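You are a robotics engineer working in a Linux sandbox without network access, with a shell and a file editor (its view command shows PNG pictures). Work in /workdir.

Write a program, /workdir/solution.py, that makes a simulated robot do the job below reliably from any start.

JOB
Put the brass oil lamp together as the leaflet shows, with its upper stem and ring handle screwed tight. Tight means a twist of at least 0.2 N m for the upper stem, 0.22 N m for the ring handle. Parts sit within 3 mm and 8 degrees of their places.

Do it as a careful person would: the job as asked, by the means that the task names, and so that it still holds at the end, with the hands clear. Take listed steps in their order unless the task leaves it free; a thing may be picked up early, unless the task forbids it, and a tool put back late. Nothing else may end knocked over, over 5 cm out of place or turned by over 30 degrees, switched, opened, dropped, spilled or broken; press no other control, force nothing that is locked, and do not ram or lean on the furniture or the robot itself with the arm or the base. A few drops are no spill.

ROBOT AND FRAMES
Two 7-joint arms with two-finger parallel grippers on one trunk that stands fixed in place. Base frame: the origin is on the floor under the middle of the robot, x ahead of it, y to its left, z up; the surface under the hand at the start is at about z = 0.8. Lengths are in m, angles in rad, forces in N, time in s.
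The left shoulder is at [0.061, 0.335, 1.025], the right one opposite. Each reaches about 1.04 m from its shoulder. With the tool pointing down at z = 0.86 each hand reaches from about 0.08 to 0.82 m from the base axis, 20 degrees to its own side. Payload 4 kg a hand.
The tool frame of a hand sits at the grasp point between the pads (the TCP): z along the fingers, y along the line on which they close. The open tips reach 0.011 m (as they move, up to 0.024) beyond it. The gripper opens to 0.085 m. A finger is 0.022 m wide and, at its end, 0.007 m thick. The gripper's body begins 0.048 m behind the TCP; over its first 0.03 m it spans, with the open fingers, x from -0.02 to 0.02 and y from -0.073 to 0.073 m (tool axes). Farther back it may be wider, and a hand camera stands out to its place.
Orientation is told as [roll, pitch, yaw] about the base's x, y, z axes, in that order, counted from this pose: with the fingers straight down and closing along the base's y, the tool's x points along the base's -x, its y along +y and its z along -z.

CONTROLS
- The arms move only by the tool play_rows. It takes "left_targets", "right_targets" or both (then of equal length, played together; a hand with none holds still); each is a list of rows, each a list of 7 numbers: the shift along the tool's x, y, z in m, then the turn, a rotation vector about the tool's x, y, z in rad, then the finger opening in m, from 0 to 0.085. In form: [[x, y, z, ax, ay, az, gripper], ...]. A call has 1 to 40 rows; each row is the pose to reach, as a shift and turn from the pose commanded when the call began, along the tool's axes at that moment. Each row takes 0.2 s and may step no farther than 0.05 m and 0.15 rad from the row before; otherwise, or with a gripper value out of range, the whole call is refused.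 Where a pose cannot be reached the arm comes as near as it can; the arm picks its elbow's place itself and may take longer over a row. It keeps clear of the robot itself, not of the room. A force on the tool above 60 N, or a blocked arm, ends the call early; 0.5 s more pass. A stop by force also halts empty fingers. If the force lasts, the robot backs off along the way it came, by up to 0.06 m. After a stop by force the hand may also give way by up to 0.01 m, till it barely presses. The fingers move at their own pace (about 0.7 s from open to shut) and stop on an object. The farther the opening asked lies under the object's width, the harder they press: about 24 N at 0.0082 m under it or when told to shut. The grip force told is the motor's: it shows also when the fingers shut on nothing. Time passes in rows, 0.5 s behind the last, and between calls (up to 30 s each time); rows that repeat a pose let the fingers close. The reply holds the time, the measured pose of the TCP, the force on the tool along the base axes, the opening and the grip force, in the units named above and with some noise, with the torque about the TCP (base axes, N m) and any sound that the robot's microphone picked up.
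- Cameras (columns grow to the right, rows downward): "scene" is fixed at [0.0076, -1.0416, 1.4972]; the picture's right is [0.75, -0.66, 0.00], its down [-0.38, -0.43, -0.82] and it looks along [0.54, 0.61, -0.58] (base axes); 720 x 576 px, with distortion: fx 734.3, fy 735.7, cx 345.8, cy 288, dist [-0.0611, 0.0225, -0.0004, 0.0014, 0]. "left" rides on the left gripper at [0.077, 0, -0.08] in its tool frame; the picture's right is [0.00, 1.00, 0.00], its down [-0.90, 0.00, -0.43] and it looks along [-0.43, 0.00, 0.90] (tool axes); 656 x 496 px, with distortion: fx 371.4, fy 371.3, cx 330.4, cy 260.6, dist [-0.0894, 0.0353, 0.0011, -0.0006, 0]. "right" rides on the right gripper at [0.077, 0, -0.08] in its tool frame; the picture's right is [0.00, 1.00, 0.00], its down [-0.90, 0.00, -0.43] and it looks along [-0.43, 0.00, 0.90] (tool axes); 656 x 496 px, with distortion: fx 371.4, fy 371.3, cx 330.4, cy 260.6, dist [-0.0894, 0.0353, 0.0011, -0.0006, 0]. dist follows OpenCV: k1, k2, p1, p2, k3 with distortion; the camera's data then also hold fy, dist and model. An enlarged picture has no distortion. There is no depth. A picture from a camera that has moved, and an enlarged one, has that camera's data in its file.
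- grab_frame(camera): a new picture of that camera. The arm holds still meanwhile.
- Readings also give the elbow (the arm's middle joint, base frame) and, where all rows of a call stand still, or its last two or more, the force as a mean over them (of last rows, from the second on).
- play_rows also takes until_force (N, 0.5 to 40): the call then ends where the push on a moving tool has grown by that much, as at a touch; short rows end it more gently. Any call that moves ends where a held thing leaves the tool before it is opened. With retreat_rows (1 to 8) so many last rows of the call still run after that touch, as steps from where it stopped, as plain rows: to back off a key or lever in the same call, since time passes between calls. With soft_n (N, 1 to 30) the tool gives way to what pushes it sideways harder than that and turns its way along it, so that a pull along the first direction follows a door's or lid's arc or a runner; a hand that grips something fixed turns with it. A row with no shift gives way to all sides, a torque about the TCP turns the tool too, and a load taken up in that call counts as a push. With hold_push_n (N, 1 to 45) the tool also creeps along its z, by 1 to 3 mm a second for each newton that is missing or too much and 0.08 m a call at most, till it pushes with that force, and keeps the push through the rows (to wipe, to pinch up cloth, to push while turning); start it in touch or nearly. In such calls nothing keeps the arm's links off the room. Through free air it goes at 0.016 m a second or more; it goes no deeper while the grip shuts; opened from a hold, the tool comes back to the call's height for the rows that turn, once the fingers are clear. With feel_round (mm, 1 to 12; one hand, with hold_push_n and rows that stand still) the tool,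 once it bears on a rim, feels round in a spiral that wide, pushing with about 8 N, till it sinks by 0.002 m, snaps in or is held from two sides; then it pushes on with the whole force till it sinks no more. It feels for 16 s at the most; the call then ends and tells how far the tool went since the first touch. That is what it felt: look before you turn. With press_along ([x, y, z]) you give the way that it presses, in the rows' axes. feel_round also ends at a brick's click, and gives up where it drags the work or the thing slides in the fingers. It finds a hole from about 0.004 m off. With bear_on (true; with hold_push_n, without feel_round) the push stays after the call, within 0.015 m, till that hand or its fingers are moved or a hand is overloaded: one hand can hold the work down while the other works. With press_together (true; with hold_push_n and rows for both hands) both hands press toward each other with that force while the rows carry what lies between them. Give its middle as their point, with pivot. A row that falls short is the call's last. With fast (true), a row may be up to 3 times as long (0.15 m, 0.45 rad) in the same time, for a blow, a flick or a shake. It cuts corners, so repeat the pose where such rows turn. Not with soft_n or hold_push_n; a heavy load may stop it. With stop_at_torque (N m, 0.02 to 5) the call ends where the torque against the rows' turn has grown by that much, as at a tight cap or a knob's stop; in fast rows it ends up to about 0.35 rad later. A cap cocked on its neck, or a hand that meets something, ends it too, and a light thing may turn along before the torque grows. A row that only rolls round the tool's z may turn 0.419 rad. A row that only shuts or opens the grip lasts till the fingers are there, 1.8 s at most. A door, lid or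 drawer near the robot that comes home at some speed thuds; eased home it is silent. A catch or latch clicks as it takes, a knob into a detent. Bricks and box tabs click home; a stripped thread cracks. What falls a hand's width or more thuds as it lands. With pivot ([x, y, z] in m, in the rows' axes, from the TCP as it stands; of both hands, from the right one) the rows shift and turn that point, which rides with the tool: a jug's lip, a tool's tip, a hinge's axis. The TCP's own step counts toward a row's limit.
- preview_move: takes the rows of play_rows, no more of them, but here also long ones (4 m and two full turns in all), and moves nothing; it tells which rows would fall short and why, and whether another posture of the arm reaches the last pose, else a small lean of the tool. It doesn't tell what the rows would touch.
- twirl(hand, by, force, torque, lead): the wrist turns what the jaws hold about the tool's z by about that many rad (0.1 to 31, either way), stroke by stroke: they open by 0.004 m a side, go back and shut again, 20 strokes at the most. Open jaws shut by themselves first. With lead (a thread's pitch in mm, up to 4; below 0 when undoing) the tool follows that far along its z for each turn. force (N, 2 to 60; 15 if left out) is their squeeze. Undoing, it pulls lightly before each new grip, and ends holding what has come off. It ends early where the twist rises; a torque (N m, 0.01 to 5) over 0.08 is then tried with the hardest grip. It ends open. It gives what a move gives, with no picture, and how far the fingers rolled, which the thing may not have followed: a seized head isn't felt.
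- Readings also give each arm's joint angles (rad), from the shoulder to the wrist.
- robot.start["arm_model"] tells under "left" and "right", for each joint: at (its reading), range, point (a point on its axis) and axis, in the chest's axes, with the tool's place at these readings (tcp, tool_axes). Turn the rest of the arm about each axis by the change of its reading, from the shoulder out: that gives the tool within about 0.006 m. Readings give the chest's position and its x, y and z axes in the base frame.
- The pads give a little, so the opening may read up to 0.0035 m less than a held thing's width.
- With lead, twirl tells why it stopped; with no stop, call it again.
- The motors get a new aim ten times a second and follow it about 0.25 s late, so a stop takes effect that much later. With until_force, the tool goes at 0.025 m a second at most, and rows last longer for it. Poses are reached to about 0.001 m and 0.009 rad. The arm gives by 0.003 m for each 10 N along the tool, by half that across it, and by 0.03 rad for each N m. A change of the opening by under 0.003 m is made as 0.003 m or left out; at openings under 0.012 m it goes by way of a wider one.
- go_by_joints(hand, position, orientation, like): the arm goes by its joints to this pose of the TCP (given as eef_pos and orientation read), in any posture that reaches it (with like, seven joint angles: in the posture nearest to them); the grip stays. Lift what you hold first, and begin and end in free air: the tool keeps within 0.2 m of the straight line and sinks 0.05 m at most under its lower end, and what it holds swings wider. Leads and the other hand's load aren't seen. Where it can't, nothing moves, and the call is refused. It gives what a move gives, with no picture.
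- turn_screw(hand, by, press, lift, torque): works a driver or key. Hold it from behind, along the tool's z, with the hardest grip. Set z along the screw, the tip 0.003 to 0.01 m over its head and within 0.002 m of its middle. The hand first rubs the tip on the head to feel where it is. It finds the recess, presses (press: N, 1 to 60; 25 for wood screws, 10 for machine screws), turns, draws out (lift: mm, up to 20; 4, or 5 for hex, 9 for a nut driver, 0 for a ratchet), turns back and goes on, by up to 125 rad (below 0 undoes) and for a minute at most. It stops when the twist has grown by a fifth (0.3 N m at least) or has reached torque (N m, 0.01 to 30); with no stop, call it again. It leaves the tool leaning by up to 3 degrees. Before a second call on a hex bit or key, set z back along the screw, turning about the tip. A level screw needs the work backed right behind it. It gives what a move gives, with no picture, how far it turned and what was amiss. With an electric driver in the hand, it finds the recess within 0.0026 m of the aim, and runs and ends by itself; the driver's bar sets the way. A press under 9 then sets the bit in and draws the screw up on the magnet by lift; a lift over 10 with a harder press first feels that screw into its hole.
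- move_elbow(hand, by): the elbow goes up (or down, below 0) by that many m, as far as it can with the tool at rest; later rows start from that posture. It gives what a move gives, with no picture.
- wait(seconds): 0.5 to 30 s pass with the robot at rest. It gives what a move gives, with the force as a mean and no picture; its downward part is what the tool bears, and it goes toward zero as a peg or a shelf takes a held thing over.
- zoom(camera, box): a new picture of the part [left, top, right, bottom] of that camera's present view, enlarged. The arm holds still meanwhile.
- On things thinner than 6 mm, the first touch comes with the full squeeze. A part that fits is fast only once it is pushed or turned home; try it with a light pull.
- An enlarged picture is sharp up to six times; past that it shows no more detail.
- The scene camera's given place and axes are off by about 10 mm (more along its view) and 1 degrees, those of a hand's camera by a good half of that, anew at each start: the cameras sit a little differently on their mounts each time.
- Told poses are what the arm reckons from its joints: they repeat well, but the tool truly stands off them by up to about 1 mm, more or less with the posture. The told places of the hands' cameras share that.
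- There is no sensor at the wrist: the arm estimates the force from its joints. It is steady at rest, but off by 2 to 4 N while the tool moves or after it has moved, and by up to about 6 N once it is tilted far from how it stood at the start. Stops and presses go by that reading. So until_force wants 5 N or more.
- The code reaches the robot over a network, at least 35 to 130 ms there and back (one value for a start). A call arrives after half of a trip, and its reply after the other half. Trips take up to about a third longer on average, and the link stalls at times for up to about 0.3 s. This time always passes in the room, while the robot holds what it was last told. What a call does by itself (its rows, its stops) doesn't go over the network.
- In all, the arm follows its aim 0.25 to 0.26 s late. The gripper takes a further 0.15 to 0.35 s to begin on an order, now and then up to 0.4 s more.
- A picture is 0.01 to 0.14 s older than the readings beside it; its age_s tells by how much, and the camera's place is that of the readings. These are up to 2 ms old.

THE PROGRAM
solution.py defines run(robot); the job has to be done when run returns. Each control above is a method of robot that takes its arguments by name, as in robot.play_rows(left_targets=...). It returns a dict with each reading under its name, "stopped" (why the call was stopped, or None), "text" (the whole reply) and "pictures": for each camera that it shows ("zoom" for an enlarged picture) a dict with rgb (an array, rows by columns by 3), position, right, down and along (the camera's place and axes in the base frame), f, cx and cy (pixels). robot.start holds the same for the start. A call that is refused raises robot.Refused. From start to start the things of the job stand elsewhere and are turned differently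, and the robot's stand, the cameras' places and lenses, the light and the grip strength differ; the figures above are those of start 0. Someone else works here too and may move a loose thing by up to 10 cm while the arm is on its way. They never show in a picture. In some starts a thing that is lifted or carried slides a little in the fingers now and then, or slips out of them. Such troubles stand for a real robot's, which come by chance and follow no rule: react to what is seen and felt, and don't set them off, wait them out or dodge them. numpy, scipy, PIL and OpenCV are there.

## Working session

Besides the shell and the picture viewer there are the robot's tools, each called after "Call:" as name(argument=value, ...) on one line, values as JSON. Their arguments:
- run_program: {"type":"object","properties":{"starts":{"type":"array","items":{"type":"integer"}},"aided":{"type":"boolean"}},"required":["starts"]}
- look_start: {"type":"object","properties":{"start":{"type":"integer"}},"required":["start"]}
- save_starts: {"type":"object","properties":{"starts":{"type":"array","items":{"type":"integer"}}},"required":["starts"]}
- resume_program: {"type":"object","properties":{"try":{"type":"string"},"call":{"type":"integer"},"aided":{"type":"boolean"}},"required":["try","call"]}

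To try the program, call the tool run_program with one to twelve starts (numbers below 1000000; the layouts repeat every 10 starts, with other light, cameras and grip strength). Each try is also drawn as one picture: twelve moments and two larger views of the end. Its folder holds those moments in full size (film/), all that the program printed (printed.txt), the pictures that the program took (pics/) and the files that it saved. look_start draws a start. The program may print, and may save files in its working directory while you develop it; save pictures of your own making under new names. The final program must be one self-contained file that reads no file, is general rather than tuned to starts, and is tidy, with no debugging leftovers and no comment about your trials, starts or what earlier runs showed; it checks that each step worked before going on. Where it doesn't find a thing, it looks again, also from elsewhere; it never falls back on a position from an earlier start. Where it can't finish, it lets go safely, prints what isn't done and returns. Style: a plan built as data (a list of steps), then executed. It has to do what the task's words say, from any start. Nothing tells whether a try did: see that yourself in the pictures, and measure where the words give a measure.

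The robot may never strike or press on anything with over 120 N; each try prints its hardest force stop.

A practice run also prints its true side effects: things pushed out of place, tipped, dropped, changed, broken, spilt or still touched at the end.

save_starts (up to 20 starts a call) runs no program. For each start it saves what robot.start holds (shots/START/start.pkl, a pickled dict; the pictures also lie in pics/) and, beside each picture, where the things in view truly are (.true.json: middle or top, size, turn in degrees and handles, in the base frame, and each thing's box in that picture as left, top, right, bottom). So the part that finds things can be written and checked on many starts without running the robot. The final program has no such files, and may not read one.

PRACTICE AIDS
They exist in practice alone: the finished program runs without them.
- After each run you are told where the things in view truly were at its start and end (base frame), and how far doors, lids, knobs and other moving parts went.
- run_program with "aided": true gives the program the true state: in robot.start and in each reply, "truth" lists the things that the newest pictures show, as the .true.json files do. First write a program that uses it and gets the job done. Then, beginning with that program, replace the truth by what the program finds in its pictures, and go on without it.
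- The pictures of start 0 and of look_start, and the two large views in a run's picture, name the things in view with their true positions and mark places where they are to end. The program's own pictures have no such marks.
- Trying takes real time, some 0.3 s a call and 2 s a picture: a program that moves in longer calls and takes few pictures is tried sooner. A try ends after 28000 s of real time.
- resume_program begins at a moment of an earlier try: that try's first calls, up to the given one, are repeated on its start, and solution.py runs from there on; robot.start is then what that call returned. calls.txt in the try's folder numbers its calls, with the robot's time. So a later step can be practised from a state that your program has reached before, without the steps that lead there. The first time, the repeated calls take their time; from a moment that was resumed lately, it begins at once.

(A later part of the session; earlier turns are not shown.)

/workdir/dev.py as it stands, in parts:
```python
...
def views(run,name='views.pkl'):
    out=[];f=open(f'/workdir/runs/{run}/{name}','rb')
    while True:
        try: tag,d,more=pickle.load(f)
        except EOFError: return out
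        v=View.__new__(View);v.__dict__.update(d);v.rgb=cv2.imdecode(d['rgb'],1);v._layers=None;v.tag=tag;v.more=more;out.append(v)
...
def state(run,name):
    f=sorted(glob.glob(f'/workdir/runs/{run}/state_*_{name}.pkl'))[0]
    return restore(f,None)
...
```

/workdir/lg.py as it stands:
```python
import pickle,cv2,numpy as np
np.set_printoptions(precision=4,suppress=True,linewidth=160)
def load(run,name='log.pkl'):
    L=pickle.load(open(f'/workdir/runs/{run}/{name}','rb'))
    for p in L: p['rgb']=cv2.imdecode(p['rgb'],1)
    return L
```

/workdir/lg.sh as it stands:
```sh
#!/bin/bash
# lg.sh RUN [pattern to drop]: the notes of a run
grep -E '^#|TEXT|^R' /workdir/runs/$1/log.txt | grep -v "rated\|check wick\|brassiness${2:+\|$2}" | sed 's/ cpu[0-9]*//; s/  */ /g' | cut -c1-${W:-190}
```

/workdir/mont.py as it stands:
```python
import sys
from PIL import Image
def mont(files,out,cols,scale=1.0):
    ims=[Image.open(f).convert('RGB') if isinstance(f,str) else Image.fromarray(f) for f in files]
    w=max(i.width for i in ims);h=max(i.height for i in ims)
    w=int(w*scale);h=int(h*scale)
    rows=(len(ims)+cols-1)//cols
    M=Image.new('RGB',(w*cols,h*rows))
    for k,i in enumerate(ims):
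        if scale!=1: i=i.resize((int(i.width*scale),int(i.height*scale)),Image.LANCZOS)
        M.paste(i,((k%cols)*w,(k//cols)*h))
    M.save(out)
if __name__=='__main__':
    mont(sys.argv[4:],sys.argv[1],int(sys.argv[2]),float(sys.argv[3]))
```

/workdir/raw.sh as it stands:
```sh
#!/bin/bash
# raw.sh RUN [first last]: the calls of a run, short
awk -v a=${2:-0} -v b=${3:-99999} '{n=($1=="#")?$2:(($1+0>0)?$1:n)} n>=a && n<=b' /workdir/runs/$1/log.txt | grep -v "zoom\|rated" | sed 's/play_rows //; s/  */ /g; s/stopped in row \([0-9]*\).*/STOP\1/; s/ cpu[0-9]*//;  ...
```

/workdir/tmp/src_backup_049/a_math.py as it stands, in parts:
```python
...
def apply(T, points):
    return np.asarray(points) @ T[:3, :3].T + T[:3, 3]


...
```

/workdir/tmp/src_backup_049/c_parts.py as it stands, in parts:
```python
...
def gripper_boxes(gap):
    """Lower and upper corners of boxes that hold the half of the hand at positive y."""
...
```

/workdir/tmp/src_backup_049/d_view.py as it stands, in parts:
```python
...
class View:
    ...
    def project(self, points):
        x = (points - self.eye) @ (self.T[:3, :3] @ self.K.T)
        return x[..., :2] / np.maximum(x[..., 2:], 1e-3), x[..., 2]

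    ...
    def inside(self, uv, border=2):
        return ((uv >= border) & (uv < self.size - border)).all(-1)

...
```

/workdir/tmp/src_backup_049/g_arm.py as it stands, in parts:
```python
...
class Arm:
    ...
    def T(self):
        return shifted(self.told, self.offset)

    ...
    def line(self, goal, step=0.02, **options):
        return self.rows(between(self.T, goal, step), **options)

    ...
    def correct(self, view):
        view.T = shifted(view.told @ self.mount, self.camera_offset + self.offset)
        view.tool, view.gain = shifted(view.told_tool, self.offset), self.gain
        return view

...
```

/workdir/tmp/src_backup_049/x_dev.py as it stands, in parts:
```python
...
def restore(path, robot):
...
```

```bash
cd /workdir && for s in 70 71 72 73 74 75 76 77 78 79; do echo "== $s"; n=$(grep -m1 "pick lamp foot" runs/049_start$s/log.txt | awk '{print $2}'); W=200 ./raw.sh 049_start$s $((n+3)) $((n+9)) | grep -v "^#" | cut -c1-190; done
```

```text
== 70
201 t336 r n1 [g0.] -> [645.2 -65.7 945.3] F [ 1.5 -2. 1.8] M [-0.08 0.18 0.08] gap 8.1/26 
202 t339 r n5 [ 19.71 -0.11 -28.15 0. 0. 0. 0. ] -> [645.2 -65.2 980.1] F [ 0.3 -1.1 -13.4] M [ 0.01 -0.03 0. ] gap 8.1/26 
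203 t340 r n4 [-65.62 -50.54 -45.25 4.92 0.3 -7.65 0. ] -> [555.9 -95.2 980.8] F [ 0.4 -1.9 -11.6] M [0.06 0.17 0.11] gap 8.1/26 
204 t342 r n1 [-1.31 0.18 0.1 0.36 -0.35 0.06 0. ] -> [554.8 -97.3 978.5] F [ -0.6 -1.6 -11.7] M [-0.05 0.05 0.19] gap 8.1/26 
205 t346 r n18 [-18.5 0.04 29.2 -0.13 0.39 0.35 0. ] {'until_force': 7} -> [554.6 -95.7 951.7] F [ 0.3 -2.1 -9.6] M [0.05 0.02 0.13] gap 8.1/26 STOP17
206 t348 r n1 [g25.8] -> [556.1 -95.4 951.3] F [ 0.2 -0.2 1.5] M [-0.11 -0.03 0.08] gap 25.7/0 
207 t349 r n4 [ 0.1 -0.11 -45. 0. 0. 0. 25.8 ] -> [ 542.2 -118.2 987.9] F [ 0.9 -1.3 -0.2] M [0.21 0.3 0.08] gap 25.7/0 
== 71
177 t277 r n1 [g0.] -> [695.1 -15.6 946. ] F [ 0.5 -0.2 1.1] M [-0.29 -0.05 0.12] gap 8.1/27 
178 t279 r n5 [ 20.04 0.09 -28.43 0. 0. 0. 0. ] -> [695.1 -15.3 981. ] F [ 0.3 0.6 -14.6] M [-0.16 -0.05 -0.18] gap 8.1/27 
179 t282 r n5 [-84.04 -79.85 -55.89 5.6 0.27 -8.21 0. ] -> [568.5 -41. 978.4] F [ -1. 0. -13.6] M [-0.04 -0.12 0.02] gap 8.1/27 
180 t282 r n1 [ 1.57 0.82 -1.44 0.13 -0.12 0.07 0. ] -> [569.4 -41.4 980.5] F [ -0.7 0.9 -13.5] M [-0.16 -0.16 -0.21] gap 8.1/27 
181 t287 r n19 [-20.44 -0.31 29.66 0.24 -0.12 0.07 0. ] {'until_force': 7} -> [569.7 -41. 948.4] F [-0.1 0.3 -9. ] M [ 0.04 -0.19 0. ] gap 8.1/27 STOP19
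182 t289 r n1 [g25.8] -> [569.6 -41.1 947.5] F [-1.7 -0.5 0.5] M [-0.01 -0.31 -0.06] gap 25.5/0 
183 t290 r n4 [ 0.05 -0.2 -45. 0. 0. 0. 25.8 ] -> [556.2 -63.5 984.2] F [ 0.2 1.2 -2.7] M [ 0.09 -0.13 -0.16] gap 25.5/0 
== 72
189 t327 r n1 [g0.] -> [705.7 -31.2 945.5] F [ 1.2 2.7 -0.6] M [-0.24 -0.15 0.02] gap 8.2/33 
190 t329 r n5 [ 20.23 0.12 -29.13 0. 0. 0. 0. ] -> [706.3 -31.1 980.9] F [ 3.3 -0.1 -12. ] M [-0.07 0.38 0.37] gap 8.2/34 
191 t333 go_by_joints r {'position': [0.589, -0.046, 0.98]} -> [589.4 -45.8 980.6] F [ 1.9 0.2 -13. ] M [-0.16 0.14 0.14] gap 8.2/34 
192 t334 r n1 [-0.02 0.68 -0.14 0.04 0.16 -0.22 0. ] -> [589.7 -46.3 980.5] F [ 2.2 -0.6 -12.7] M [0.2 0.21 0.23] gap 8.2/34 
193 t338 r n18 [-20.39 0.14 29.42 -0.12 -0.01 0.25 0. ] {'until_force': 7} -> [590.5 -46.2 946.2] F [ 2.3 1.6 -10. ] M [-0.05 0.41 0.37] gap 8.2/33 
194 t340 r n1 [g25.8] -> [590.3 -46.4 944. ] F [0.8 2. 1.5] M [-0.33 0.08 0.17] gap 25.5/0 
195 t342 r n4 [ 0.01 0.18 -45. 0. 0. 0. 25.8 ] -> [577. -68.4 981. ] F [ 2. 1.7 -0.3] M [-0.07 0.23 0.28] gap 25.5/0 
== 73
184 t285 r n1 [g0.] -> [667.5 -25.5 945.5] F [ 0.7 -1.2 -0.4] M [ 0.04 -0.02 0.1 ] gap 8.0/25 
185 t288 r n5 [ 20.09 0. -29.05 0. 0. 0. 0. ] -> [667.5 -26. 982. ] F [ -0.6 0.5 -13.8] M [-0.21 -0.24 -0.01] gap 8.0/25 
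186 t290 r n3 [ -0.01 -0.02 -60. -0.02 0. -0.01 0. ] -> [ 639.8 -44.4 1031.3] F [ 0.8 1.6 -13.7] M [-0.32 0.06 -0.08] gap 8.0/25 
187 t293 go_by_joints r {'position': [0.522, 0.013, 0.981]} -> [ 574.9 -10.5 1006.5] F [ 1.1 -0.3 -2.2] M [-0.01 -0.08 0.19] gap 0.0/19 stopped (right hand): the held thing left the tool; th
 TEXT stopped (right hand): the held thing left the tool; the commanded pose is now the measured one
188 t295 r n1 [g85.] -> [ 573.4 -11.7 1002.9] F [ 0.7 0.6 -3.1] M [ 0.04 -0.14 0.11] gap 85.1/0 
189 t296 r n2 [ 23.26 0.68 -32.52 -0.03 0.08 0.04 85. ] -> [ 573.7 -12.6 1043. ] F [ 0.6 -0.9 -1.7] M [ 0.08 -0.1 0.01] gap 85.1/0 
190 t299 go_by_joints r {'position': [0.52, -0.42, 1.131]} -> [ 520. -420.7 1131.2] F [ 0.7 -1.4 -2.1] M [ 0.14 -0.17 0.11] gap 85.1/0 
== 74
161 t229 r n1 [g0.] -> [692.4 -68.3 944.7] F [0.1 0.7 0.6] M [-0.24 -0.11 -0.03] gap 8.2/25 
162 t232 r n5 [ 20.14 0.12 -29.18 0. 0. 0. 0. ] -> [693. -68.2 980.7] F [ 0.1 1. -13.4] M [-0.17 0.16 -0.18] gap 8.2/25 
163 t233 r n3 [ 0.06 0.01 -60. 0.01 -0.06 0.08 0. ] -> [ 663.5 -87.1 1029.4] F [ 1. 1.6 -14.3] M [-0.17 0.19 -0.08] gap 8.2/25 
164 t237 go_by_joints r {'position': [0.604, -0.096, 0.98]} -> [604.1 -96.7 979.6] F [ -0.4 0.7 -13.4] M [-0.2 -0.02 -0.03] gap 8.2/26 
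165 t238 r n1 [ 0.69 -1.04 0.16 -0.11 -0.01 0.16 0. ] -> [603.1 -94.7 979.6] F [ -0.6 0.1 -14. ] M [-0.08 -0.01 -0.02] gap 8.2/25 
166 t242 r n18 [-20.88 0.88 29. 0.1 0.16 -0.31 0. ] {'until_force': 7} -> [604.3 -95.6 949.1] F [ 1. 2. -10.] M [-0.32 -0.17 -0.16] gap 8.2/24 STOP18
167 t245 r n1 [g25.8] -> [604.2 -95.8 947.8] F [0.5 0.5 0.1] M [-0.19 0.1 0.04] gap 25.5/0 
== 75
177 t278 l n1 [g0.] -> [641.4 85.6 946.2] F [ 1.1 0. -1.1] M [-0.04 -0.21 -0.03] gap 8.0/26 
178 t280 l n5 [ 19.66 0. -28.31 0. 0. 0. 0. ] -> [641.4 86.1 979.4] F [ 0.8 -0.7 -13. ] M [ 0.07 0.1 -0.12] gap 8.0/26 
179 t282 l n3 [-51.18 59.74 -35.19 -3.02 0.38 4.69 0. ] -> [557. 100.6 980.2] F [ 0. -0.3 -13.5] M [-0.06 -0.11 -0.03] gap 8.0/26 
180 t282 l n1 [-0.09 -0.39 -0.61 -0.16 -0.24 -0.35 0. ] -> [556.7 101.9 980.2] F [ 0.1 0.1 -13.5] M [ 0.01 0.01 -0.13] gap 8.0/26 
181 t287 l n18 [-19.75 0.08 29.57 0.01 -0.12 -0.25 0. ] {'until_force': 7} -> [556.1 101.3 948.4] F [ 0. 1.2 -10.4] M [ 0.03 0.03 -0.06] gap 8.0/26 STOP18
182 t289 l n1 [g25.8] -> [556.8 101.1 948.4] F [ 0.6 -0.8 -0.3] M [0.06 0.13 0.01] gap 25.5/0 
183 t290 l n4 [ -0.08 0.09 -45. 0. 0. 0. 25.8 ] -> [543.1 124.2 985.6] F [ 0.6 -0.6 -1.5] M [-0.05 -0.07 -0.02] gap 25.5/0 
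== 76
174 t263 l n1 [g0.] -> [694.6 44.1 946.2] F [-1.2 2.5 1.9] M [-0.09 0.06 0.01] gap 8.0/28 
175 t265 l n5 [ 20.02 0.14 -28.59 0. 0. 0. 0. ] -> [695.6 43.2 981.1] F [ 0.7 1.4 -10. ] M [ 0.02 0.22 -0.17] gap 8.0/28 
176 t269 go_by_joints l {'position': [0.605, 0.076, 0.98]} -> [604.3 75.8 980.3] F [ 1.7 0.7 -10.9] M [0.24 0.29 0.06] gap 8.0/28 
177 t270 l n1 [ 0.11 -0.61 0.47 0.17 -0.07 0.17 0. ] -> [605.1 75.8 979.9] F [ 2.1 -0.1 -10. ] M [0.33 0.39 0.06] gap 8.0/28 
178 t274 l n18 [-20.5 0.14 29.51 -0.1 0.28 -0.02 0. ] {'until_force': 7} -> [605.1 75. 946.9] F [ 2.3 -0.4 -4. ] M [0.12 0.36 0.17] gap 8.0/29 
179 t276 l n1 [g25.8] -> [605.1 75.1 945.9] F [2.2 1.5 2.2] M [-0.02 0.3 0.21] gap 25.7/0 
180 t278 l n4 [ 0.32 -0.04 -45. 0. 0. 0. 25.8 ] -> [592.4 98.2 981. ] F [2.4 1.4 0.5] M [-0.13 0.26 -0.29] gap 25.7/0 
== 77
182 t289 r n1 [g0.] -> [644.9 -22.6 945.4] F [-2.9 1. -0.6] M [-0.06 -0.16 0. ] gap 8.0/21 
183 t291 r n5 [ 20.19 0.14 -28.64 0. 0. 0. 0. ] -> [645.1 -23.4 980.2] F [ 0.4 0.6 -12.7] M [ 0.02 -0.02 -0.08] gap 8.0/21 
184 t292 r n3 [-10.07 -71.13 -7.35 6.32 0.35 -8.92 0. ] -> [590.8 11.4 993.7] F [ 3.9 -2.5 4. ] M [-0.19 -0.52 -0.02] gap 12.0/21 
185 t297 go_by_joints r {'position': [0.58, 0.017, 0.98]} -> [585.4 14.7 990.7] F [ 3. -1.8 1.1] M [-0.53 -0.45 -0.22] gap 10.8/21 
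186 t298 r n1 [-8.69 -4.56 5.96 0.79 -0.87 0.41 0. ] -> [580.9 19.6 990.5] F [ 3.6 -1.7 13.1] M [-0.4 -0.38 -0.13] gap 11.5/21 
187 t300 r n23 [-28.58 2.28 35.82 -0.05 -0.98 -0.32 0. ] {'until_force': 7} -> [582.5 17.1 985.2] F [-0.5 1.1 0.5] M [-0.26 0.01 -0.07] gap 0.0/17 STOP8
188 t302 r n1 [g30.] -> [581.1 16.5 982.8] F [-0.8 1.6 0.1] M [-0.39 0. -0.19] gap 29.9/0 
== 78
156 t217 l n1 [g0.] -> [684.5 77.7 944.7] F [-0.1 -1.1 1.9] M [0.07 0.14 0.15] gap 8.0/36 
157 t219 l n5 [ 20. 0.06 -28.5 0. 0. 0. 0. ] -> [686. 76.5 980.2] F [ 2. -3.3 3.7] M [0.23 0.2 0.17] gap 8.0/36 
158 t221 l n2 [ 23.17 0.07 -32.6 -0.01 -0.07 -0.04 0. ] -> [ 684.6 77.1 1019.3] F [ -0.3 -1.3 -10.2] M [0.33 0.12 0.08] gap 8.0/35 
159 t224 go_by_joints l {'position': [0.604, 0.126, 1.1]} -> [ 604.1 126.3 1100.6] F [-0.1 -2.4 -9.9] M [0.57 0.02 0.04] gap 8.0/36 
160 t226 l n5 [-68.36 0.09 98.58 -0.05 0.22 0.08 0. ] -> [604. 125.2 980.8] F [ 0. -2.2 -8.6] M [0.66 0.1 0.11] gap 8.0/36 
161 t226 l n1 [-0.64 -0.63 -0.27 -0.01 -0.41 0.26 0. ] -> [604.1 125.7 981.2] F [-1.2 -2.3 -6.9] M [0.41 0.07 0.02] gap 8.0/36 
162 t228 l n19 [-21.1 -0.29 29.85 0.28 0.22 -0.39 0. ] {'until_force': 7} -> [603.7 125.5 981.2] F [-0.8 -2.7 -6.9] M [0.5 0.03 0.06] gap 8.0/36 STOP4
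== 79
157 t257 l n13 [-225.49 -86.83 -278.35 31.58 0.1 -44.72 85. ] -> [ 517.8 420.1 1130.7] F [-0.2 -0.3 -0.3] M [ 0.14 -0.08 -0.15] gap 85.1/0 
158 grab_frame l 
159 t260 go_by_joints l {'position': [0.69, 0.4, 1.131]} -> [ 689.7 399.8 1130.1] F [-1.3 -0.2 -0.7] M [ 0.07 -0.23 0.06] gap 85.1/0 
160 grab_frame l 
161 t264 go_by_joints l {'position': [0.7, 0.22, 1.131]} -> [ 700.2 220. 1130.8] F [-0.3 -2.1 -0.9] M [ 0.3 -0.16 0.14] gap 85.1/0 
162 grab_frame l 
163 t266 l n8 [-78.47 190.26 -45.67 -11.96 -2.73 21.92 85. ] -> [ 609.1 29.9 1131.5] F [-0.5 0.3 -0.8] M [ 0.22 -0.11 -0.07] gap 85.1/0 
```

```bash
cd /workdir && for s in 72 73 74 78 79; do echo "=== $s"; ./lg.sh 049_start$s "slid \[|over |line up|CHECKPOINT|wring|sites" | grep -B4 -A1 "SETBACK" | grep -v "lamp foot" | cut -c1-200; done
```

```text
=== 72
# 224 plan drip pan 24 1 left 1.44 w24 | tilt 45 az 35 camz 0.71 open 42 c 0.31 | tilt 45 az -105 camz 0.71 open 42 c 0.72
# 231 pick drip pan left [0.86] [362.] [-0.49 -0.53 -0.05] -0.00
# 234 gripped 24.50 24.20 34.2
R go_by_joints l {'position': [0.809, -0.025, 1.043]} REFUSED it found no way there; nothing moved
# 237 SETBACK mount the drip pan the drip pan slipped out of the fingers
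# 237 CHECKPOINT trouble
--
# 356 check brass bead [0.74 0.72] [119. 89.] [-0.04 -0.32 -0.69] [0.27 0.05 0.08]
# 356 CHECKPOINT s3
# 356 plan oil font 4 1 left 0.35 w55 | tilt 25 az -90 camz 0.42 open 73 c 0.15 | tilt 25 az -60 camz 0.42 open 73 c 0.02
# 361 pick oil font left [0.35] [913.] [-1.22 -0.93 -0.01] -2.18
# 361 SETBACK mount the oil font the oil font is not where it was
# 361 CHECKPOINT trouble
--
# 759 plan ring handle 2 1 None
# 759 plan ring handle 2 4 right 4.00 w38 | tilt 31 az 86 camz -0.52 open 44 c 1.69 | tilt 70 az 60 camz 0.94 open 56 c 0.51
# 765 pick ring handle right [0.9] [235.] [-0.21 0.28 0.09] 0.12
# 768 gripped 0.00 38.50 23.9
# 768 SETBACK mount the ring handle the fingers missed the ring handle
# 768 CHECKPOINT trouble
--
# 994 pick lamp shade right [0.57] [124.] [ 0.36 -0.19 0. ] 0.07
# 997 gripped 2.00 2.00 27.6
# 1005 poor sight [0.82 0.17] [0.75 0.75]
# 1005 sight lamp shade [0.89 0.75] [-3.16 -0.17 7.81] [ 0.04 3.77 -0.05] lamp [0.76 0.78] [259. 132.] [-0.55 1.98 0.13] 0.02
# 1005 SETBACK mount the lamp shade the lamp shade has slid in the fingers
# 1005 CHECKPOINT trouble
=== 73
# 184 gripped 8.00 7.80 24.9
 TEXT stopped (right hand): the held thing left the tool; the commanded pose is now the measured one
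# 187 CHECKPOINT trouble
--
# 255 slid [ 0.06 -0.59 -0. ]
# 264 slid [0.31 0.19 0. ]
# 264 CHECKPOINT trouble
--
# 688 plan fluted collar 8 4 None
# 688 plan fluted collar 1 4 right 10.34 w26 | tilt 27 az -79 camz -0.46 open 44 c 0.91 | tilt 63 az -51 camz 0.89 open 44 c 6.33
# 693 pick fluted collar right [0.81] [177.] [0.2 0.29 0.01] 0.36
# 696 gripped 0.00 26.49 15.2
# 696 SETBACK mount the fluted collar the fingers missed the fluted collar
# 696 CHECKPOINT trouble
--
# 784 plan fluted collar 8 4 right 14.33 w27 | tilt 0 az -28 camz 0.00 open 45 c 1.39 | tilt 0 az 173 camz -0.00 open 45 c 11.21
# 784 plan fluted collar 1 4 right 14.02 w28 | tilt 2 az -136 camz -0.04 open 46 c 0.63 | tilt 2 az -92 camz -0.04 open 46 c 10.11
# 789 pick fluted collar right [0.8] [216.] [ 0.72 -0.34 0.05] -0.05
# 792 gripped 0.00 28.26 15.0
# 792 SETBACK mount the fluted collar the fingers missed the fluted collar
# 792 CHECKPOINT trouble
--
R go_by_joints r {'position': [0.511, 0.002, 1.201]} REFUSED it found no way there; nothing moved
# 921 line up [0.04 0.15 0. ] [-0.27 0.4 -0.21] (0.00 0.82 0.77 0.67 0.00 0.00)
# 921 poor sight [0.64 0.36] [0.74 0.67]
# 921 sight ring handle [0.63 0.37] [-0.64 -0.93 3.9 ] [ 0.2 -2.14 -0.1 ] lamp [0.74 0.67] [ 32. 185.] [ 0.29 0.1 -0.01] 0.00
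# 921 SETBACK mount the ring handle the ring handle has slid in the fingers
# 921 CHECKPOINT trouble
--
# 934 check shade bar [0.77 0.61] [357. 231.] [-0.28 -0.39 -0.22] [-0. -0. 0.2]
# 934 check ring handle [0.89 0.76] [229. 250.] [-0.12 0.08 -0.47] [ 0.89 0.35 -3.71]
# 947 slid [-0.08 0.03 -0. ]
# 947 check oil font [0.71 0.28 0.62] [250. 154. 356.] [ 0.01 0.01 -0.33] [ 0. -0. -0.12]
# 947 SETBACK mount the ring handle not in its seat: wick holder
# 947 CHECKPOINT trouble
=== 74
# 518 CHECKPOINT s12
# 518 plan fluted collar 8 1 right 1.53 w27 | tilt 10 az -120 camz 0.17 open 45 c 0.55 | tilt 10 az 38 camz 0.17 open 45 c 0.54
# 523 pick fluted collar right [0.76] [201.] [-0.09 0.52 0. ] 0.09
# 526 gripped 0.00 27.00 16.4
# 526 SETBACK mount the fluted collar the fingers missed the fluted collar
# 526 CHECKPOINT trouble
=== 78
# 384 plan upper stem 24 1 right 1.13 w8 | tilt 15 az -34 camz -0.26 open 26 c 0.22 | tilt 50 az 75 camz 0.77 open 26 c 0.16
# 389 pick upper stem right [0.7] [211.] [-0.22 -0.07 0.01] 0.26
# 392 gripped 8.00 7.60 36.0
R go_by_joints r {'position': [0.603, 0.106, 1.2]} REFUSED it found no way there; nothing moved
# 395 SETBACK mount the upper stem the upper stem slipped out of the fingers
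# 395 CHECKPOINT trouble
--
# 556 pick shade bar left [0.77] [496.] [0.06 0.24 0.1 ] -0.17
# 559 gripped 20.80 20.00 36.0
# 568 line up [-0.16 -0.68 -0. ] [ 0.34 0.17 -0.55] (0.77 0.89 0.67 0.68 0.66)
# 568 sight shade bar [0.73 0.55] [-1.8 -0.36 1.23] [-1.34 -0.38 3.9 ] lamp [0.71 0.66] [193. 261.] [0.05 0.58 0.03] 0.00
# 568 SETBACK mount the shade bar the shade bar has slid in the fingers
# 568 CHECKPOINT trouble
--
# 740 check lamp shade [0.77 0.59] [179. 146.] [ 2.04 -1.11 -0.04] [1.05 4.2 0.35]
# 740 CHECKPOINT s16
# 740 plan lamp shade 2 1 right 0.52 w2 | tilt 30 az 89 camz 0.50 open 20 c 0.23 | tilt 30 az 74 camz 0.50 open 20 c 0.20
# 744 pick lamp shade right [0.32] [121.] [ 0.64 -0.12 -0. ] 0.24
# 744 SETBACK mount the lamp shade the lamp shade is not where it was
# 744 CHECKPOINT trouble
=== 79
# 149 CHECKPOINT survey
# 149 spot [559.53 70. 800.63] [685.67 32.51 801.28] (-0.00 0.45)
# 154 CHECKPOINT trouble
```

```bash
cd /workdir && W=200 ./raw.sh 049_start74 521 528;  ./lg.sh 049_start74 "slid \[|over |line up|CHECKPOINT|wring" | awk '$2>=526 && $2<600' | head -12; echo; W=200 ./raw.sh 049_start73 692 697;  W=200 ./raw.sh 049_start73 788 793; ./lg.sh 049_start73 "slid \[|over |line up|CHECKPOINT|wring" | awk '$2>=680 && $2<1060' | grep -v "check lamp foot\|check oil"; cat > tmp/t69.py <<'EOF'
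from dev import *
for f in sorted(glob.glob(f'runs/{sys.argv[1]}/state_*.pkl')):
    b,arms=restore(f,None)
    print(f[-20:],[( (t.middle*1000).round(1),t.T[:3,2].round(2)) for t in b.things if sys.argv[2] in t.kind.name])
EOF
python3 -m tmp.t69 049_start74 collar | tail -12;python3 -m tmp.t69 049_start73 collar | tail -14
```

```text
521 t852 go_by_joints r {'position': [0.582, -0.371, 0.887]} -> [ 581.9 -371.7 887.1] F [ 0.3 0.4 -0.1] M [-0.03 0.29 0.06] gap 44.9/0 
522 t852 r n1 [-0.65 0.74 -0.34 -0.02 0.22 0.04 45. ] -> [ 581.8 -370.4 887.2] F [-0.1 0.7 -0.3] M [-0.21 0.16 -0.06] gap 44.9/0 
# 523 pick fluted collar right [0.76] [201.] [-0.09 0.52 0. ] 0.09
524 t853 r n1 [-0.01 0.36 -0.13 0.14 -0.3 0.07 45. ] -> [ 581.8 -370. 887.4] F [ 0.5 0. -0.4] M [-0.09 0.36 -0.16] gap 44.9/0 
525 t856 r n10 [ 0.47 0.18 45.13 -0.02 0.22 0.02 45. ] {'until_force': 12} -> [ 576.9 -376.8 843.1] F [0.1 0.5 0.9] M [-0.08 0.18 -0.01] gap 44.9/0 
526 t857 r n1 [g0.] -> [ 577. -376.9 842.9] F [0.1 0.6 0.9] M [-0.1 0.17 0. ] gap 0.0/16 
# 526 gripped 0.00 27.00 16.4
# 526 SETBACK mount the fluted collar the fingers missed the fluted collar
# 526 CHECKPOINT trouble
527 t859 r n1 [g45.] -> [ 577. -376.9 842.9] F [0.2 0.6 0.8] M [-0.09 0.18 0. ] gap 44.9/0 
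528 t860 r n4 [ -0.08 -0.03 -45. 0. 0. 0. 45. ] -> [ 581.1 -370.2 887.5] F [ 1.5 1. -0.4] M [-0.16 0.39 -0.23] gap 44.9/0 
# 526 gripped 0.00 27.00 16.4
# 526 SETBACK mount the fluted collar the fingers missed the fluted collar
# 526 CHECKPOINT trouble
# 570 sites 2 (fluted collar)
# 586 plan fluted collar 8 1 right 1.87 w29 | tilt 45 az -47 camz 0.71 open 47 c 1.06 | tilt 45 az 45 camz 0.71 open 47 c 0.62
# 593 pick fluted collar right [0.7] [200.] [-0.11 -0.03 0.02] -0.27
# 596 gripped 27.90 29.00 24.6

692 t1232 r n1 [ 0.5 -0.58 0.74 0.1 0.02 0.2 44.49] -> [ 614.1 -363.5 869.6] F [-0.7 0. 0.2] M [-0.05 -0.08 0.11] gap 44.1/0 
# 693 pick fluted collar right [0.81] [177.] [0.2 0.29 0.01] 0.36
694 t1233 r n1 [-0.48 0.16 0.65 -0.25 0. -0.48 44.49] -> [ 614.5 -365.1 868.8] F [ 1.1 -0.5 0.9] M [0.03 0.17 0.03] gap 44.1/0 
695 t1236 r n9 [ 0.63 0.14 44.19 -0.04 0.01 -0.07 44.49] {'until_force': 12} -> [ 618.4 -383.6 829.2] F [ 0.1 -2.2 -1.1] M [0.17 0.03 0.05] gap 44.1/0 
696 t1238 r n1 [g0.] -> [ 619.7 -381.1 833.3] F [-1.5 -0.3 2.1] M [ 0.15 -0.21 0.04] gap 0.0/15 
# 696 gripped 0.00 26.49 15.2
# 696 SETBACK mount the fluted collar the fingers missed the fluted collar
# 696 CHECKPOINT trouble
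697 t1240 r n1 [g44.49] -> [ 619.7 -381. 833.5] F [-0.9 -1.1 -0.3] M [ 0.16 -0.16 0.02] gap 44.8/0 
788 t1437 r n1 [-0.6 0.48 0.28 -0.09 -0.02 0.06 46.26] -> [ 582.6 -237.2 888.8] F [-0.5 -1. -1.6] M [ 0.06 -0.23 0.04] gap 46.5/0 
# 789 pick fluted collar right [0.8] [216.] [ 0.72 -0.34 0.05] -0.05
790 t1438 r n1 [ 0.16 -0.02 0.09 -0.09 -0.02 0.11 46.26] -> [ 582.5 -237.1 888.4] F [-0.9 -0.5 -1.2] M [-0.01 -0.29 0.05] gap 46.5/0 
791 t1440 r n9 [ 0.15 0.19 44.69 -0.09 -0.02 0.11 46.26] {'until_force': 12} -> [ 581.4 -238.5 843.3] F [-1.2 0. -0.1] M [-0.1 -0.24 0.12] gap 46.5/0 
792 t1442 r n1 [g0.] -> [ 582.8 -236.9 849.9] F [-2.5 0.2 7.3] M [ 0.11 -0.36 0.13] gap 0.0/15 
# 792 gripped 0.00 28.26 15.0
# 792 SETBACK mount the fluted collar the fingers missed the fluted collar
# 792 CHECKPOINT trouble
793 t1444 r n1 [g46.26] -> [ 583.1 -237. 849.8] F [-1.6 -1. -0.2] M [ 0.13 -0.3 0.15] gap 46.5/0 
# 681 over [ 0.98 -0.12 0.68]
# 682 entry False [-0.32 0.08 -8.12]
# 683 slide False [0.08 0.18 1.28]
# 688 slid [ 0.02 0.07 -0. ]
# 688 check upper stem [0.67 0.66] [235. 166.] [-0.01 -0.23 0.23] [-0. 0. -0.]
# 688 check shade bar [0.77 0.71] [398. 497.] [-0.13 0.17 -0.24] [-0. -0. -0.04]
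# 688 CHECKPOINT s12
# 688 plan fluted collar 8 1 None
# 688 plan fluted collar 8 4 None
# 688 plan fluted collar 1 4 right 10.34 w26 | tilt 27 az -79 camz -0.46 open 44 c 0.91 | tilt 63 az -51 camz 0.89 open 44 c 6.33
# 693 pick fluted collar right [0.81] [177.] [0.2 0.29 0.01] 0.36
# 696 gripped 0.00 26.49 15.2
# 696 SETBACK mount the fluted collar the fingers missed the fluted collar
# 696 CHECKPOINT trouble
# 742 sites 2 (fluted collar)
# 760 plan fluted collar 8 1 None
# 760 plan fluted collar 8 4 None
# 760 plan fluted collar 1 4 right 15.65 w26 | tilt 23 az -56 camz -0.39 open 44 c 1.48 | tilt 23 az -81 camz -0.39 open 44 c 11.12
# 765 pick fluted collar right [0.8] [184.] [-0.05 -0.18 0.02] -0.49
# 768 gripped 26.20 26.34 25.0
# 774 sites 1 (fluted collar)
# 784 plan fluted collar 8 1 None
# 784 plan fluted collar 8 4 right 14.33 w27 | tilt 0 az -28 camz 0.00 open 45 c 1.39 | tilt 0 az 173 camz -0.00 open 45 c 11.21
# 784 plan fluted collar 1 4 right 14.02 w28 | tilt 2 az -136 camz -0.04 open 46 c 0.63 | tilt 2 az -92 camz -0.04 open 46 c 10.11
# 789 pick fluted collar right [0.8] [216.] [ 0.72 -0.34 0.05] -0.05
# 792 gripped 0.00 28.26 15.0
# 792 SETBACK mount the fluted collar the fingers missed the fluted collar
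# 792 CHECKPOINT trouble
# 835 sites 2 (fluted collar)
# 849 plan fluted collar 8 1 None
# 849 plan fluted collar 8 4 right 9.97 w27 | tilt 60 az 45 camz 0.87 open 45 c 2.41 | tilt 30 az -8 camz -0.50 open 45 c 5.70
# 849 plan fluted collar 1 4 right 9.97 w27 | tilt 60 az 45 camz 0.87 open 45 c 2.41 | tilt 30 az -8 camz -0.50 open 45 c 5.70
# 854 pick fluted collar right [0.86] [214.] [-0.15 -0.59 0.04] 0.14
# 857 gripped 25.90 27.00 24.7
# 864 sites 1 (fluted collar)
# 874 plan fluted collar 8 1 right 2.20 w27 | tilt 15 az 172 camz -0.26 open 45 c 0.44 | tilt 75 az 68 camz 0.97 open 45 c 1.48
# 878 pick fluted collar right [0.84] [157.] [ 0.07 -0.07 -0. ] 0.02
# 881 gripped 25.90 27.00 24.9
# 890 line up [ 0.24 -0.33 -0. ] [-0.14 0.06 -0.33] (1.00 0.68 0.82 0.80 0.99 0.00)
# 890 sight fluted collar [0.86 0.82] [ 2.54 -0.01 -0.55] [0.67 0.36 0.19] lamp [0.77 0.88] [54. 48.] [ 0.07 -0.19 -0.06] -0.00
# 893 line up [-0.08 0.11 -0. ] [-0.14 0.2 -0.38] (0.99 0.69 0.83 0.80 0.99 0.00)
# 893 sight fluted collar [0.87 0.82] [-0.09 0.19 0.02] [ 0.36 -0.07 0.07] lamp [0.74 0.88] [59. 46.] [ 0.04 -0.25 -0.05] -0.00
# 895 over [-0.75 -0.36 -0.94]
# 896 entry False [ 0.15 0.24 -7.34]
# 897 slide False [ 0.45 -0.16 1.36]
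# 902 slid [-0.26 0.75 -0. ]
# 902 check upper stem [0.64 0.62] [212. 198.] [-0.01 -0.14 0.05] [-0. -0. -0.]
# 902 check shade bar [0.79 0.78] [360. 415.] [-0.02 0.33 0.15] [-0. -0. -0.14]
# 902 check fluted collar [0.73 0.79] [121. 135.] [ 0.58 -0.35 -0.17] [ 0.1 -0.16 -0.18]
# 902 CHECKPOINT s13
# 902 plan ring handle 2 1 right 4.49 w22 | tilt 12 az -63 camz 0.20 open 40 c 0.26 | tilt 115 az 60 camz 0.91 open 40 c 1.81
# 908 pick ring handle right [0.94] [251.] [-0.07 -0.98 -0.12] 0.03
# 911 gripped 21.70 22.00 24.4
# 921 line up [0.04 0.15 0. ] [-0.27 0.4 -0.21] (0.00 0.82 0.77 0.67 0.00 0.00)
# 921 poor sight [0.64 0.36] [0.74 0.67]
# 921 sight ring handle [0.63 0.37] [-0.64 -0.93 3.9 ] [ 0.2 -2.14 -0.1 ] lamp [0.74 0.67] [ 32. 185.] [ 0.29 0.1 -0.01] 0.00
# 921 SETBACK mount the ring handle the ring handle has slid in the fingers
# 921 CHECKPOINT trouble
# 927 line up [-0.42 0.83 0. ] [-0.63 0.61 0.38] (0.00 0.00 0.68 0.64 0.00 0.00)
# 927 sight ring handle [0.66 0.49] [-0.16 -0.41 -0.5 ] [-0.68 0.95 -0.41] lamp [0.56 0.8 ] [32. 38.] [ 0.09 -0.31 0.23] 0.00
# 929 over [ 1.01 -0.2 0.17]
# 934 slid [ 0.22 -1.24 -0. ]
# 934 check upper stem [0.7 0.7] [185. 206.] [0.15 0.14 0.07] [ 0. -0. -0.]
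# 934 check shade bar [0.77 0.61] [357. 231.] [-0.28 -0.39 -0.22] [-0. -0. 0.2]
# 934 check ring handle [0.89 0.76] [229. 250.] [-0.12 0.08 -0.47] [ 0.89 0.35 -3.71]
# 947 slid [-0.08 0.03 -0. ]
# 947 SETBACK mount the ring handle not in its seat: wick holder
# 947 CHECKPOINT trouble
# 990 sites 2 (wick holder)
# 1003 plan wick holder 24 1 None
# 1003 plan wick holder 24 4 None
# 1003 plan wick holder 1 4 left 11.66 w15 | tilt 37 az -107 camz -0.60 open 26 c 2.21 | tilt 37 az -48 camz -0.60 open 33 c 6.08
# 1007 pick wick holder left [0.75] [98.] [-0.11 0.03 0.01] -0.11
# 1010 gripped 15.70 15.41 24.6
# 1019 sites 1 (wick holder)
# 1028 plan wick holder 24 1 left 4.26 w16 | tilt 5 az -48 camz -0.09 open 34 c 1.38 | tilt 85 az -74 camz 1.00 open 34 c 0.90
# 1034 pick wick holder left [0.86] [109.] [ 0.38 -0.28 0. ] -0.29
# 1037 gripped 15.70 15.80 24.8
# 1045 sight wick holder [0.77 0.73] [0.58 0.27 0.05] [-0.2 0.56 0.01] lamp [ nan 0.65] [ 0. 123.] [-0.46 0.14 0. ] 0.09
# 1047 over [ 0.36 -0.33 -0.49]
# 1048 entry False [ 0.36 0.37 -7.79]
# 1049 slide False [-0.14 -0.03 1.71]
# 1054 slid [ 0.3 -0.36 -0. ]
# 1054 check upper stem [0.73 0.66] [209. 202.] [ 0.04 -0.17 -0.13] [-0. -0. 0.]
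# 1054 check shade bar [0.63 0.68] [403. 449.] [0.1 0.08 0.22] [-0. -0. -0.13]
# 1054 CHECKPOINT s8
# 1054 screw left 0.67 [ 0.34 0.73 -0.8 0.67 0.52 1.87 -0.3 ] brace 1.22
# 1054 screw right 0.90 [ 0.48 0.8 -0.73 0.49 0.54 1.94 -1.35] brace 1.21
74/state_0363_s8.pkl [(array([ 577.7, -378.6,  821.4]), array([0., 0., 1.]))]
74/state_0389_s9.pkl [(array([ 577.7, -378.6,  821.4]), array([0., 0., 1.]))]
4/state_0417_s10.pkl [(array([ 577.7, -378.6,  821.4]), array([0., 0., 1.]))]
4/state_0489_s11.pkl [(array([ 577.7, -378.6,  821.4]), array([0., 0., 1.]))]
4/state_0518_s12.pkl [(array([ 577.7, -378.6,  821.4]), array([0., 0., 1.]))]
ate_0526_trouble.pkl [(array([ 577.6, -378.1,  821.4]), array([0., 0., 1.]))]
4/state_0613_s13.pkl [(array([ 608.5,  -88.6, 1021. ]), array([0., 0., 1.]))]
4/state_0639_s14.pkl [(array([ 608.5,  -88.6, 1021.1]), array([0., 0., 1.]))]
4/state_0712_s15.pkl [(array([ 607.9,  -89.2, 1021.3]), array([0., 0., 1.]))]
4/state_0739_s16.pkl [(array([ 608.3,  -88.8, 1021.3]), array([ 0., -0.,  1.]))]
4/state_0762_s17.pkl [(array([ 608.4,  -88.6, 1021.2]), array([ 0., -0.,  1.]))]
4/state_0767_s18.pkl [(array([ 608.8,  -88.2, 1021.1]), array([ 0., -0.,  1.]))]
73/state_0552_s9.pkl [(array([ 620. , -393.5,  807.3]), array([ 0., -0., -1.]))]
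3/state_0576_s10.pkl [(array([ 620. , -393.5,  807.3]), array([ 0., -0., -1.]))]
3/state_0662_s11.pkl [(array([ 620. , -393.5,  807.3]), array([ 0., -0., -1.]))]
3/state_0688_s12.pkl [(array([ 620. , -393.5,  807.3]), array([ 0., -0., -1.]))]
ate_0696_trouble.pkl [(array([ 620.2, -393.2,  807.3]), array([ 0., -0., -1.]))]
ate_0792_trouble.pkl [(array([ 585.6, -234.9,  821.4]), array([ 0., -0., -1.]))]
3/state_0902_s13.pkl [(array([ 522.7,   21.2, 1021. ]), array([ 0., -0.,  1.]))]
ate_0921_trouble.pkl [(array([ 523.1,   21.4, 1021. ]), array([ 0., -0.,  1.]))]
ate_0947_trouble.pkl [(array([ 523. ,   20.9, 1021.3]), array([ 0., -0.,  1.]))]
73/state_1054_s8.pkl [(array([ 522.9,   20.5, 1021.2]), array([ 0., -0.,  1.]))]
3/state_1131_s15.pkl [(array([ 523.1,   21.4, 1021.3]), array([ 0., -0.,  1.]))]
3/state_1161_s16.pkl [(array([ 523.2,   20.9, 1021. ]), array([ 0., -0.,  1.]))]
3/state_1188_s17.pkl [(array([ 523.4,   20.5, 1021. ]), array([ 0., -0.,  1.]))]
3/state_1193_s18.pkl [(array([ 523. ,   21. , 1021.1]), array([ 0., -0.,  1.]))]
```

```bash
cd /workdir && W=200 ./raw.sh 049_start74 595 597; W=200 ./raw.sh 049_start73 767 772; W=200 ./raw.sh 049_start73 856 858; W=200 ./raw.sh 049_start73 911 935 | grep -v "^#"; O=1 python3 -m tmp.v 049_start73 sight,check 921 947 4 0.5
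```

```text
595 t1008 r n10 [ 0.53 0.56 45.64 -0.37 0.07 0.05 47. ] {'until_force': 12} -> [ 599.5 -313.3 840.1] F [0.1 1.6 2. ] M [0.02 0.36 0.07] gap 46.9/0 
596 t1010 r n1 [g0.] -> [ 599.4 -312.8 840.1] F [0.4 1.6 2.7] M [ 0.11 0.41 -0.04] gap 27.9/25 
# 596 gripped 27.90 29.00 24.6
597 t1011 r n5 [ 24.91 0.22 -24.63 0. 0. 0. 0. ] -> [ 599.5 -312.9 875.6] F [0.1 2.1 1.2] M [-0.08 0.38 -0.27] gap 27.9/25 
767 t1386 r n10 [ 0.12 0.17 45.73 -0.28 0.47 0.24 44.34] {'until_force': 12} -> [ 622.8 -400.2 828.6] F [ 0.1 -0.7 0.1] M [ 0.06 -0.12 0.05] gap 44.8/0 
768 t1388 r n1 [g0.] -> [ 622.8 -400. 829. ] F [-0.1 -0.7 0.3] M [ 0.06 -0.14 0.07] gap 26.2/25 
# 768 gripped 26.20 26.34 25.0
769 t1390 r n5 [-13.83 0.68 -32.52 0. 0. 0. 0. ] -> [ 622.8 -400.2 864.4] F [-0.7 -1.4 -2.4] M [ 0.05 -0.23 0.05] gap 26.2/25 
770 t1391 r n6 [145.21 50.43 -70.47 9.56 -0.53 22.79 0. ] -> [ 585. -236.1 873. ] F [ 0. -2.6 -1. ] M [ 0.31 -0.06 0.06] gap 26.2/25 
771 t1392 r n1 [ 0.22 -0.33 -0.11 0.07 -0.02 -0.19 0. ] -> [ 584.9 -235.2 873.9] F [-0.7 -0.7 -0.3] M [ 0.09 -0.19 0.08] gap 26.2/25 
772 t1396 r n16 [11.81 -1.15 29.61 0.23 -0.14 -0.09 0. ] {'until_force': 7} -> [ 584.9 -235.8 843.1] F [-1.8 -1.5 3.5] M [ 0.2 -0.25 0.18] gap 26.2/24 
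856 t1578 r n10 [-0.22 -0.28 45.16 0.15 0.18 -0.17 45. ] {'until_force': 12} -> [ 577.9 -251.2 837.1] F [-2.3 0.4 -1.9] M [ 0.02 -0.53 -0.05] gap 45.1/0 
857 t1580 r n1 [g0.] -> [ 577.8 -251.5 837.4] F [-2. 0.9 -2.1] M [ 0.01 -0.54 -0.08] gap 25.9/25 
# 857 gripped 25.90 27.00 24.7
858 t1582 r n5 [ 30.31 0. -17.43 0. 0. 0. 0. ] -> [ 577.3 -251.1 872.9] F [-1.4 -0.9 -3.4] M [ 0.22 -0.42 -0.02] gap 25.9/25 
911 t1678 r n1 [g0.] -> [ 553.2 -329. 851.8] F [-0.3 -0.4 2.6] M [ 0.06 -0.21 0.09] gap 21.7/24 
912 t1681 r n5 [ 6.95 -2. -32.7 0. 0. 0. 0. ] -> [ 552.8 -328.5 883.1] F [-1.4 -0.4 -0.8] M [-0.01 -0.31 0.05] gap 21.7/25 
913 t1684 go_by_joints r {'position': [0.582, -0.186, 0.928]} -> [ 582. -186.2 927.6] F [ 0.1 -1. -2.5] M [ 0.07 -0.21 0.07] gap 21.7/24 
914 t1687 go_by_joints r {'position': [0.59, -0.086, 1.101]} -> [ 591.1 -86.1 1100.3] F [ 0.6 0.9 -3. ] M [-0.02 -0.16 0.01] gap 21.7/25 
915 t1691 go_by_joints r {'position': [0.606, 0.015, 1.112]} -> [ 605.9 14.8 1111.6] F [-0.3 0.6 -3.9] M [ 0.14 -0.46 -0.04] gap 21.7/25 
R go_by_joints r {'position': [0.511, 0.002, 1.201]} REFUSED it found no way there; nothing moved
916 t1693 r n7 [ 53.24 -89.63 -79.43 6.59 37.57 -13.26 0. ] -> [ 511.3 2.4 1201.3] F [-1. 0.2 -3.7] M [ 0.05 -0.17 -0.12] gap 21.7/24 
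917 t1695 r n5 [-132.39 -0.03 -61.77 0.08 0.08 0.08 0. ] -> [ 511.7 2. 1056.1] F [-1.3 -0.4 -5.8] M [ 0.26 -0.29 -0.07] gap 21.7/25 
918 t1696 r n1 [-0.51 -0.05 -1.13 -0.19 0.2 -0.04 0. ] -> [ 510.8 1.4 1055. ] F [-0.4 0.1 -4.4] M [ 0.19 -0.27 0.06] gap 21.7/25 
919 t1698 r n5 [ 0.27 -88. -0.26 0. 0. 0. 0. ] -> [ 435. 45.3 1054.6] F [-1.7 1. -3.4] M [ 0.13 -0.07 -0.17] gap 21.7/25 
922 t1701 r n4 [37.87 88.67 14.65 0.1 1.83 0.02 0. ] -> [ 510. -1.6 1095.9] F [-1.7 -0.2 -4.6] M [ 0.05 -0.08 -0.14] gap 21.7/25 
923 t1702 r n2 [-37.27 0.45 -18.71 -0.11 0.57 0.37 0. ] -> [ 510.1 -1.4 1053.7] F [-1. 0. -3.] M [ 0.03 -0.03 -0.03] gap 21.7/25 
924 t1703 r n1 [ 0.42 0.71 -0.29 0.09 -0.18 0. 0. ] -> [ 510.5 -2.5 1053.8] F [-0.6 -0.5 -3.7] M [ 0.06 -0.13 0.03] gap 21.7/25 
925 t1705 r n5 [ 0.15 88. 0.46 0. 0. 0. 0. ] -> [ 586.9 -46.2 1053.6] F [-1.5 -1.1 -5. ] M [ 0.14 -0.13 -0.05] gap 21.7/25 
928 t1708 r n9 [ -3.44 -88.33 -0.96 0.52 -1.13 0.24 0. ] -> [ 510.7 -0.6 1050.6] F [-1.2 0.1 -4. ] M [ 0.08 -0.28 -0.09] gap 21.7/24 
929 t1709 r n4 [-5.09 0.5 -3.39 0.24 -0.03 -0.24 0. ] -> [ 511.7 -1.7 1044.7] F [-0.9 -0.9 -2.8] M [-0.13 -0.18 0.05] gap 21.7/25 
930 t1712 r n12 [-9.9 -0.97 -5.19 0.06 0.19 0.27 0. ] {'until_force': 6} -> [ 509.1 -4. 1036. ] F [-4.2 -5.8 -3.9] M [ 0.3 -0.22 -0.1 ] gap 0.0/15 STOP11
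 TEXT heard: thud
931 t1714 r n1 [g39.7] -> [ 509.4 -3.7 1035.8] F [-2.7 0.5 -4.8] M [ 0.41 -0.19 -0.29] gap 39.9/0 
932 t1716 r n4 [ -0.72 -0.71 -44.99 0. 0. 0. 39.7 ] -> [ 489.9 -36.4 1015.5] F [-1.1 -0.1 -5. ] M [ 0.35 -0.24 0.01] gap 39.9/0 
935 t1720 go_by_joints r {'position': [0.646, -0.329, 1.109]} -> [ 645.8 -328.5 1108.8] F [-1.1 -0.2 -2.7] M [-0.13 -0.34 -0.06] gap 39.9/0 
```

View /workdir/tmp/o.png

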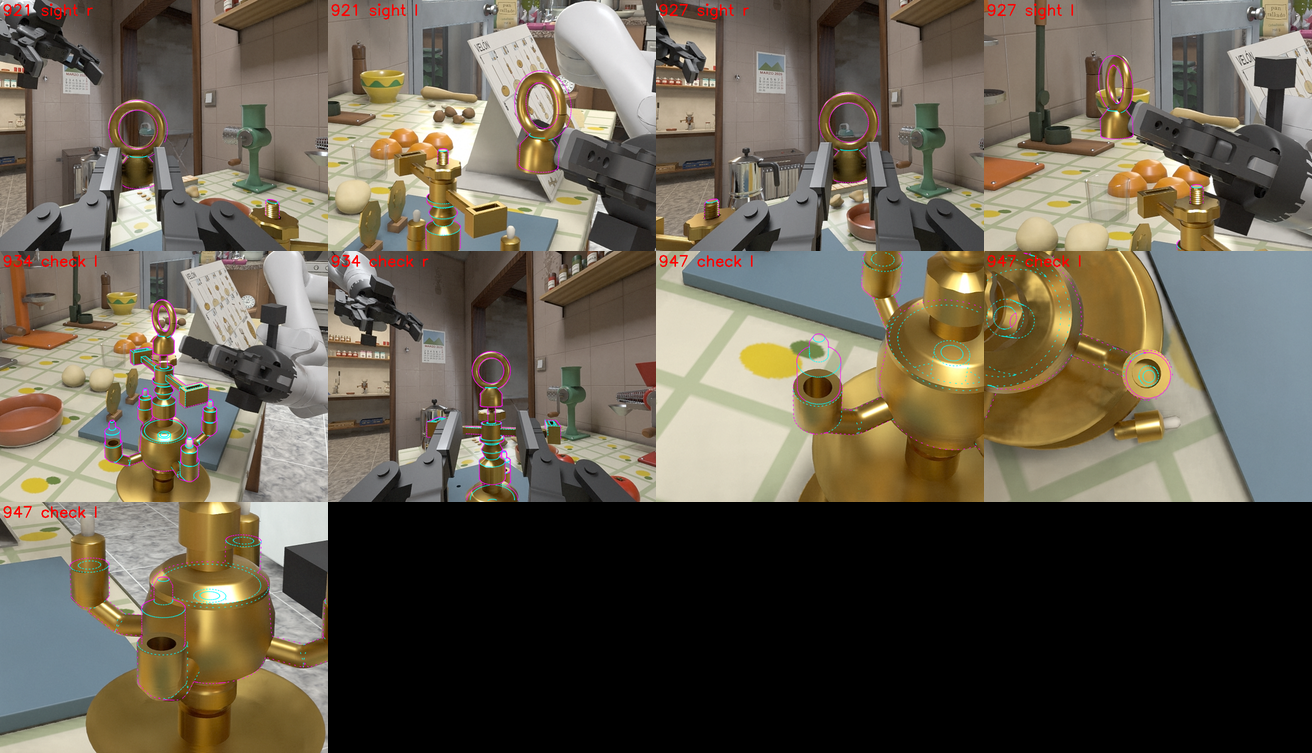

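```bash
cd /workdir && cat > tmp/t70.py <<'EOF'
from dev import *
b,arms=state('048_start67','trouble')
f=sorted(glob.glob('runs/048_start67/state_0399_trouble.pkl'))[0]
b,arms=restore(f,None)
T=arms['right'].T
print(T)
b2,arms2=state('049_start77','survey')
V=[v for v in views('049_start77') if v.tag=='survey' and v.hand=='right']
ims=[]
for v in V:
    v=arms2['right'].correct(v)
    c=np.array([0.84,-0.41,0.84])
    uv,d=v.project(c[None])
    if not (v.inside(uv)[0] and d[0]>0): continue
    im=cv2.resize((255*(v.rgb/255.)**1.3).astype(np.uint8),None,fx=3,fy=3,interpolation=cv2.INTER_CUBIC)
    low,high=gripper_boxes(0.0325)
    for lo,hi in list(zip(low,high))[:8]:
      for sgn in (1,-1):
        P=np.array([[ (lo,hi)[i][0],sgn*(lo,hi)[j][1],(lo,hi)[k][2]] for i in (0,1) for j in (0,1) for k in (0,1)])
        p=((v.project(apply(T,P))[0]+.5)*3).astype(int)
        for i in range(8):
            for m in (1,2,4):
                if i&m==0: cv2.line(im,tuple(p[i].tolist()),tuple(p[i|m].tolist()),(255,0,255),1)
    u=(uv[0]*3).astype(int); im=np.pad(im,((300,300),(300,300),(0,0)))[u[1]:u[1]+600,u[0]:u[0]+600]
    ims.append(im)
ims=ims[::2][:4]
while len(ims)<4: ims.append(np.zeros_like(ims[0]))
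cv2.imwrite('tmp/o.png',np.vstack([np.hstack(ims[:2]),np.hstack(ims[2:])])[...,::-1])
EOF
python3 -m tmp.t70
```

```text
[[ 0.933   0.3335  0.1353  0.8103]
 [ 0.3561 -0.9098 -0.2132 -0.3619]
 [ 0.052   0.2471 -0.9676  0.8418]
 [ 0.      0.      0.      1.    ]]
```

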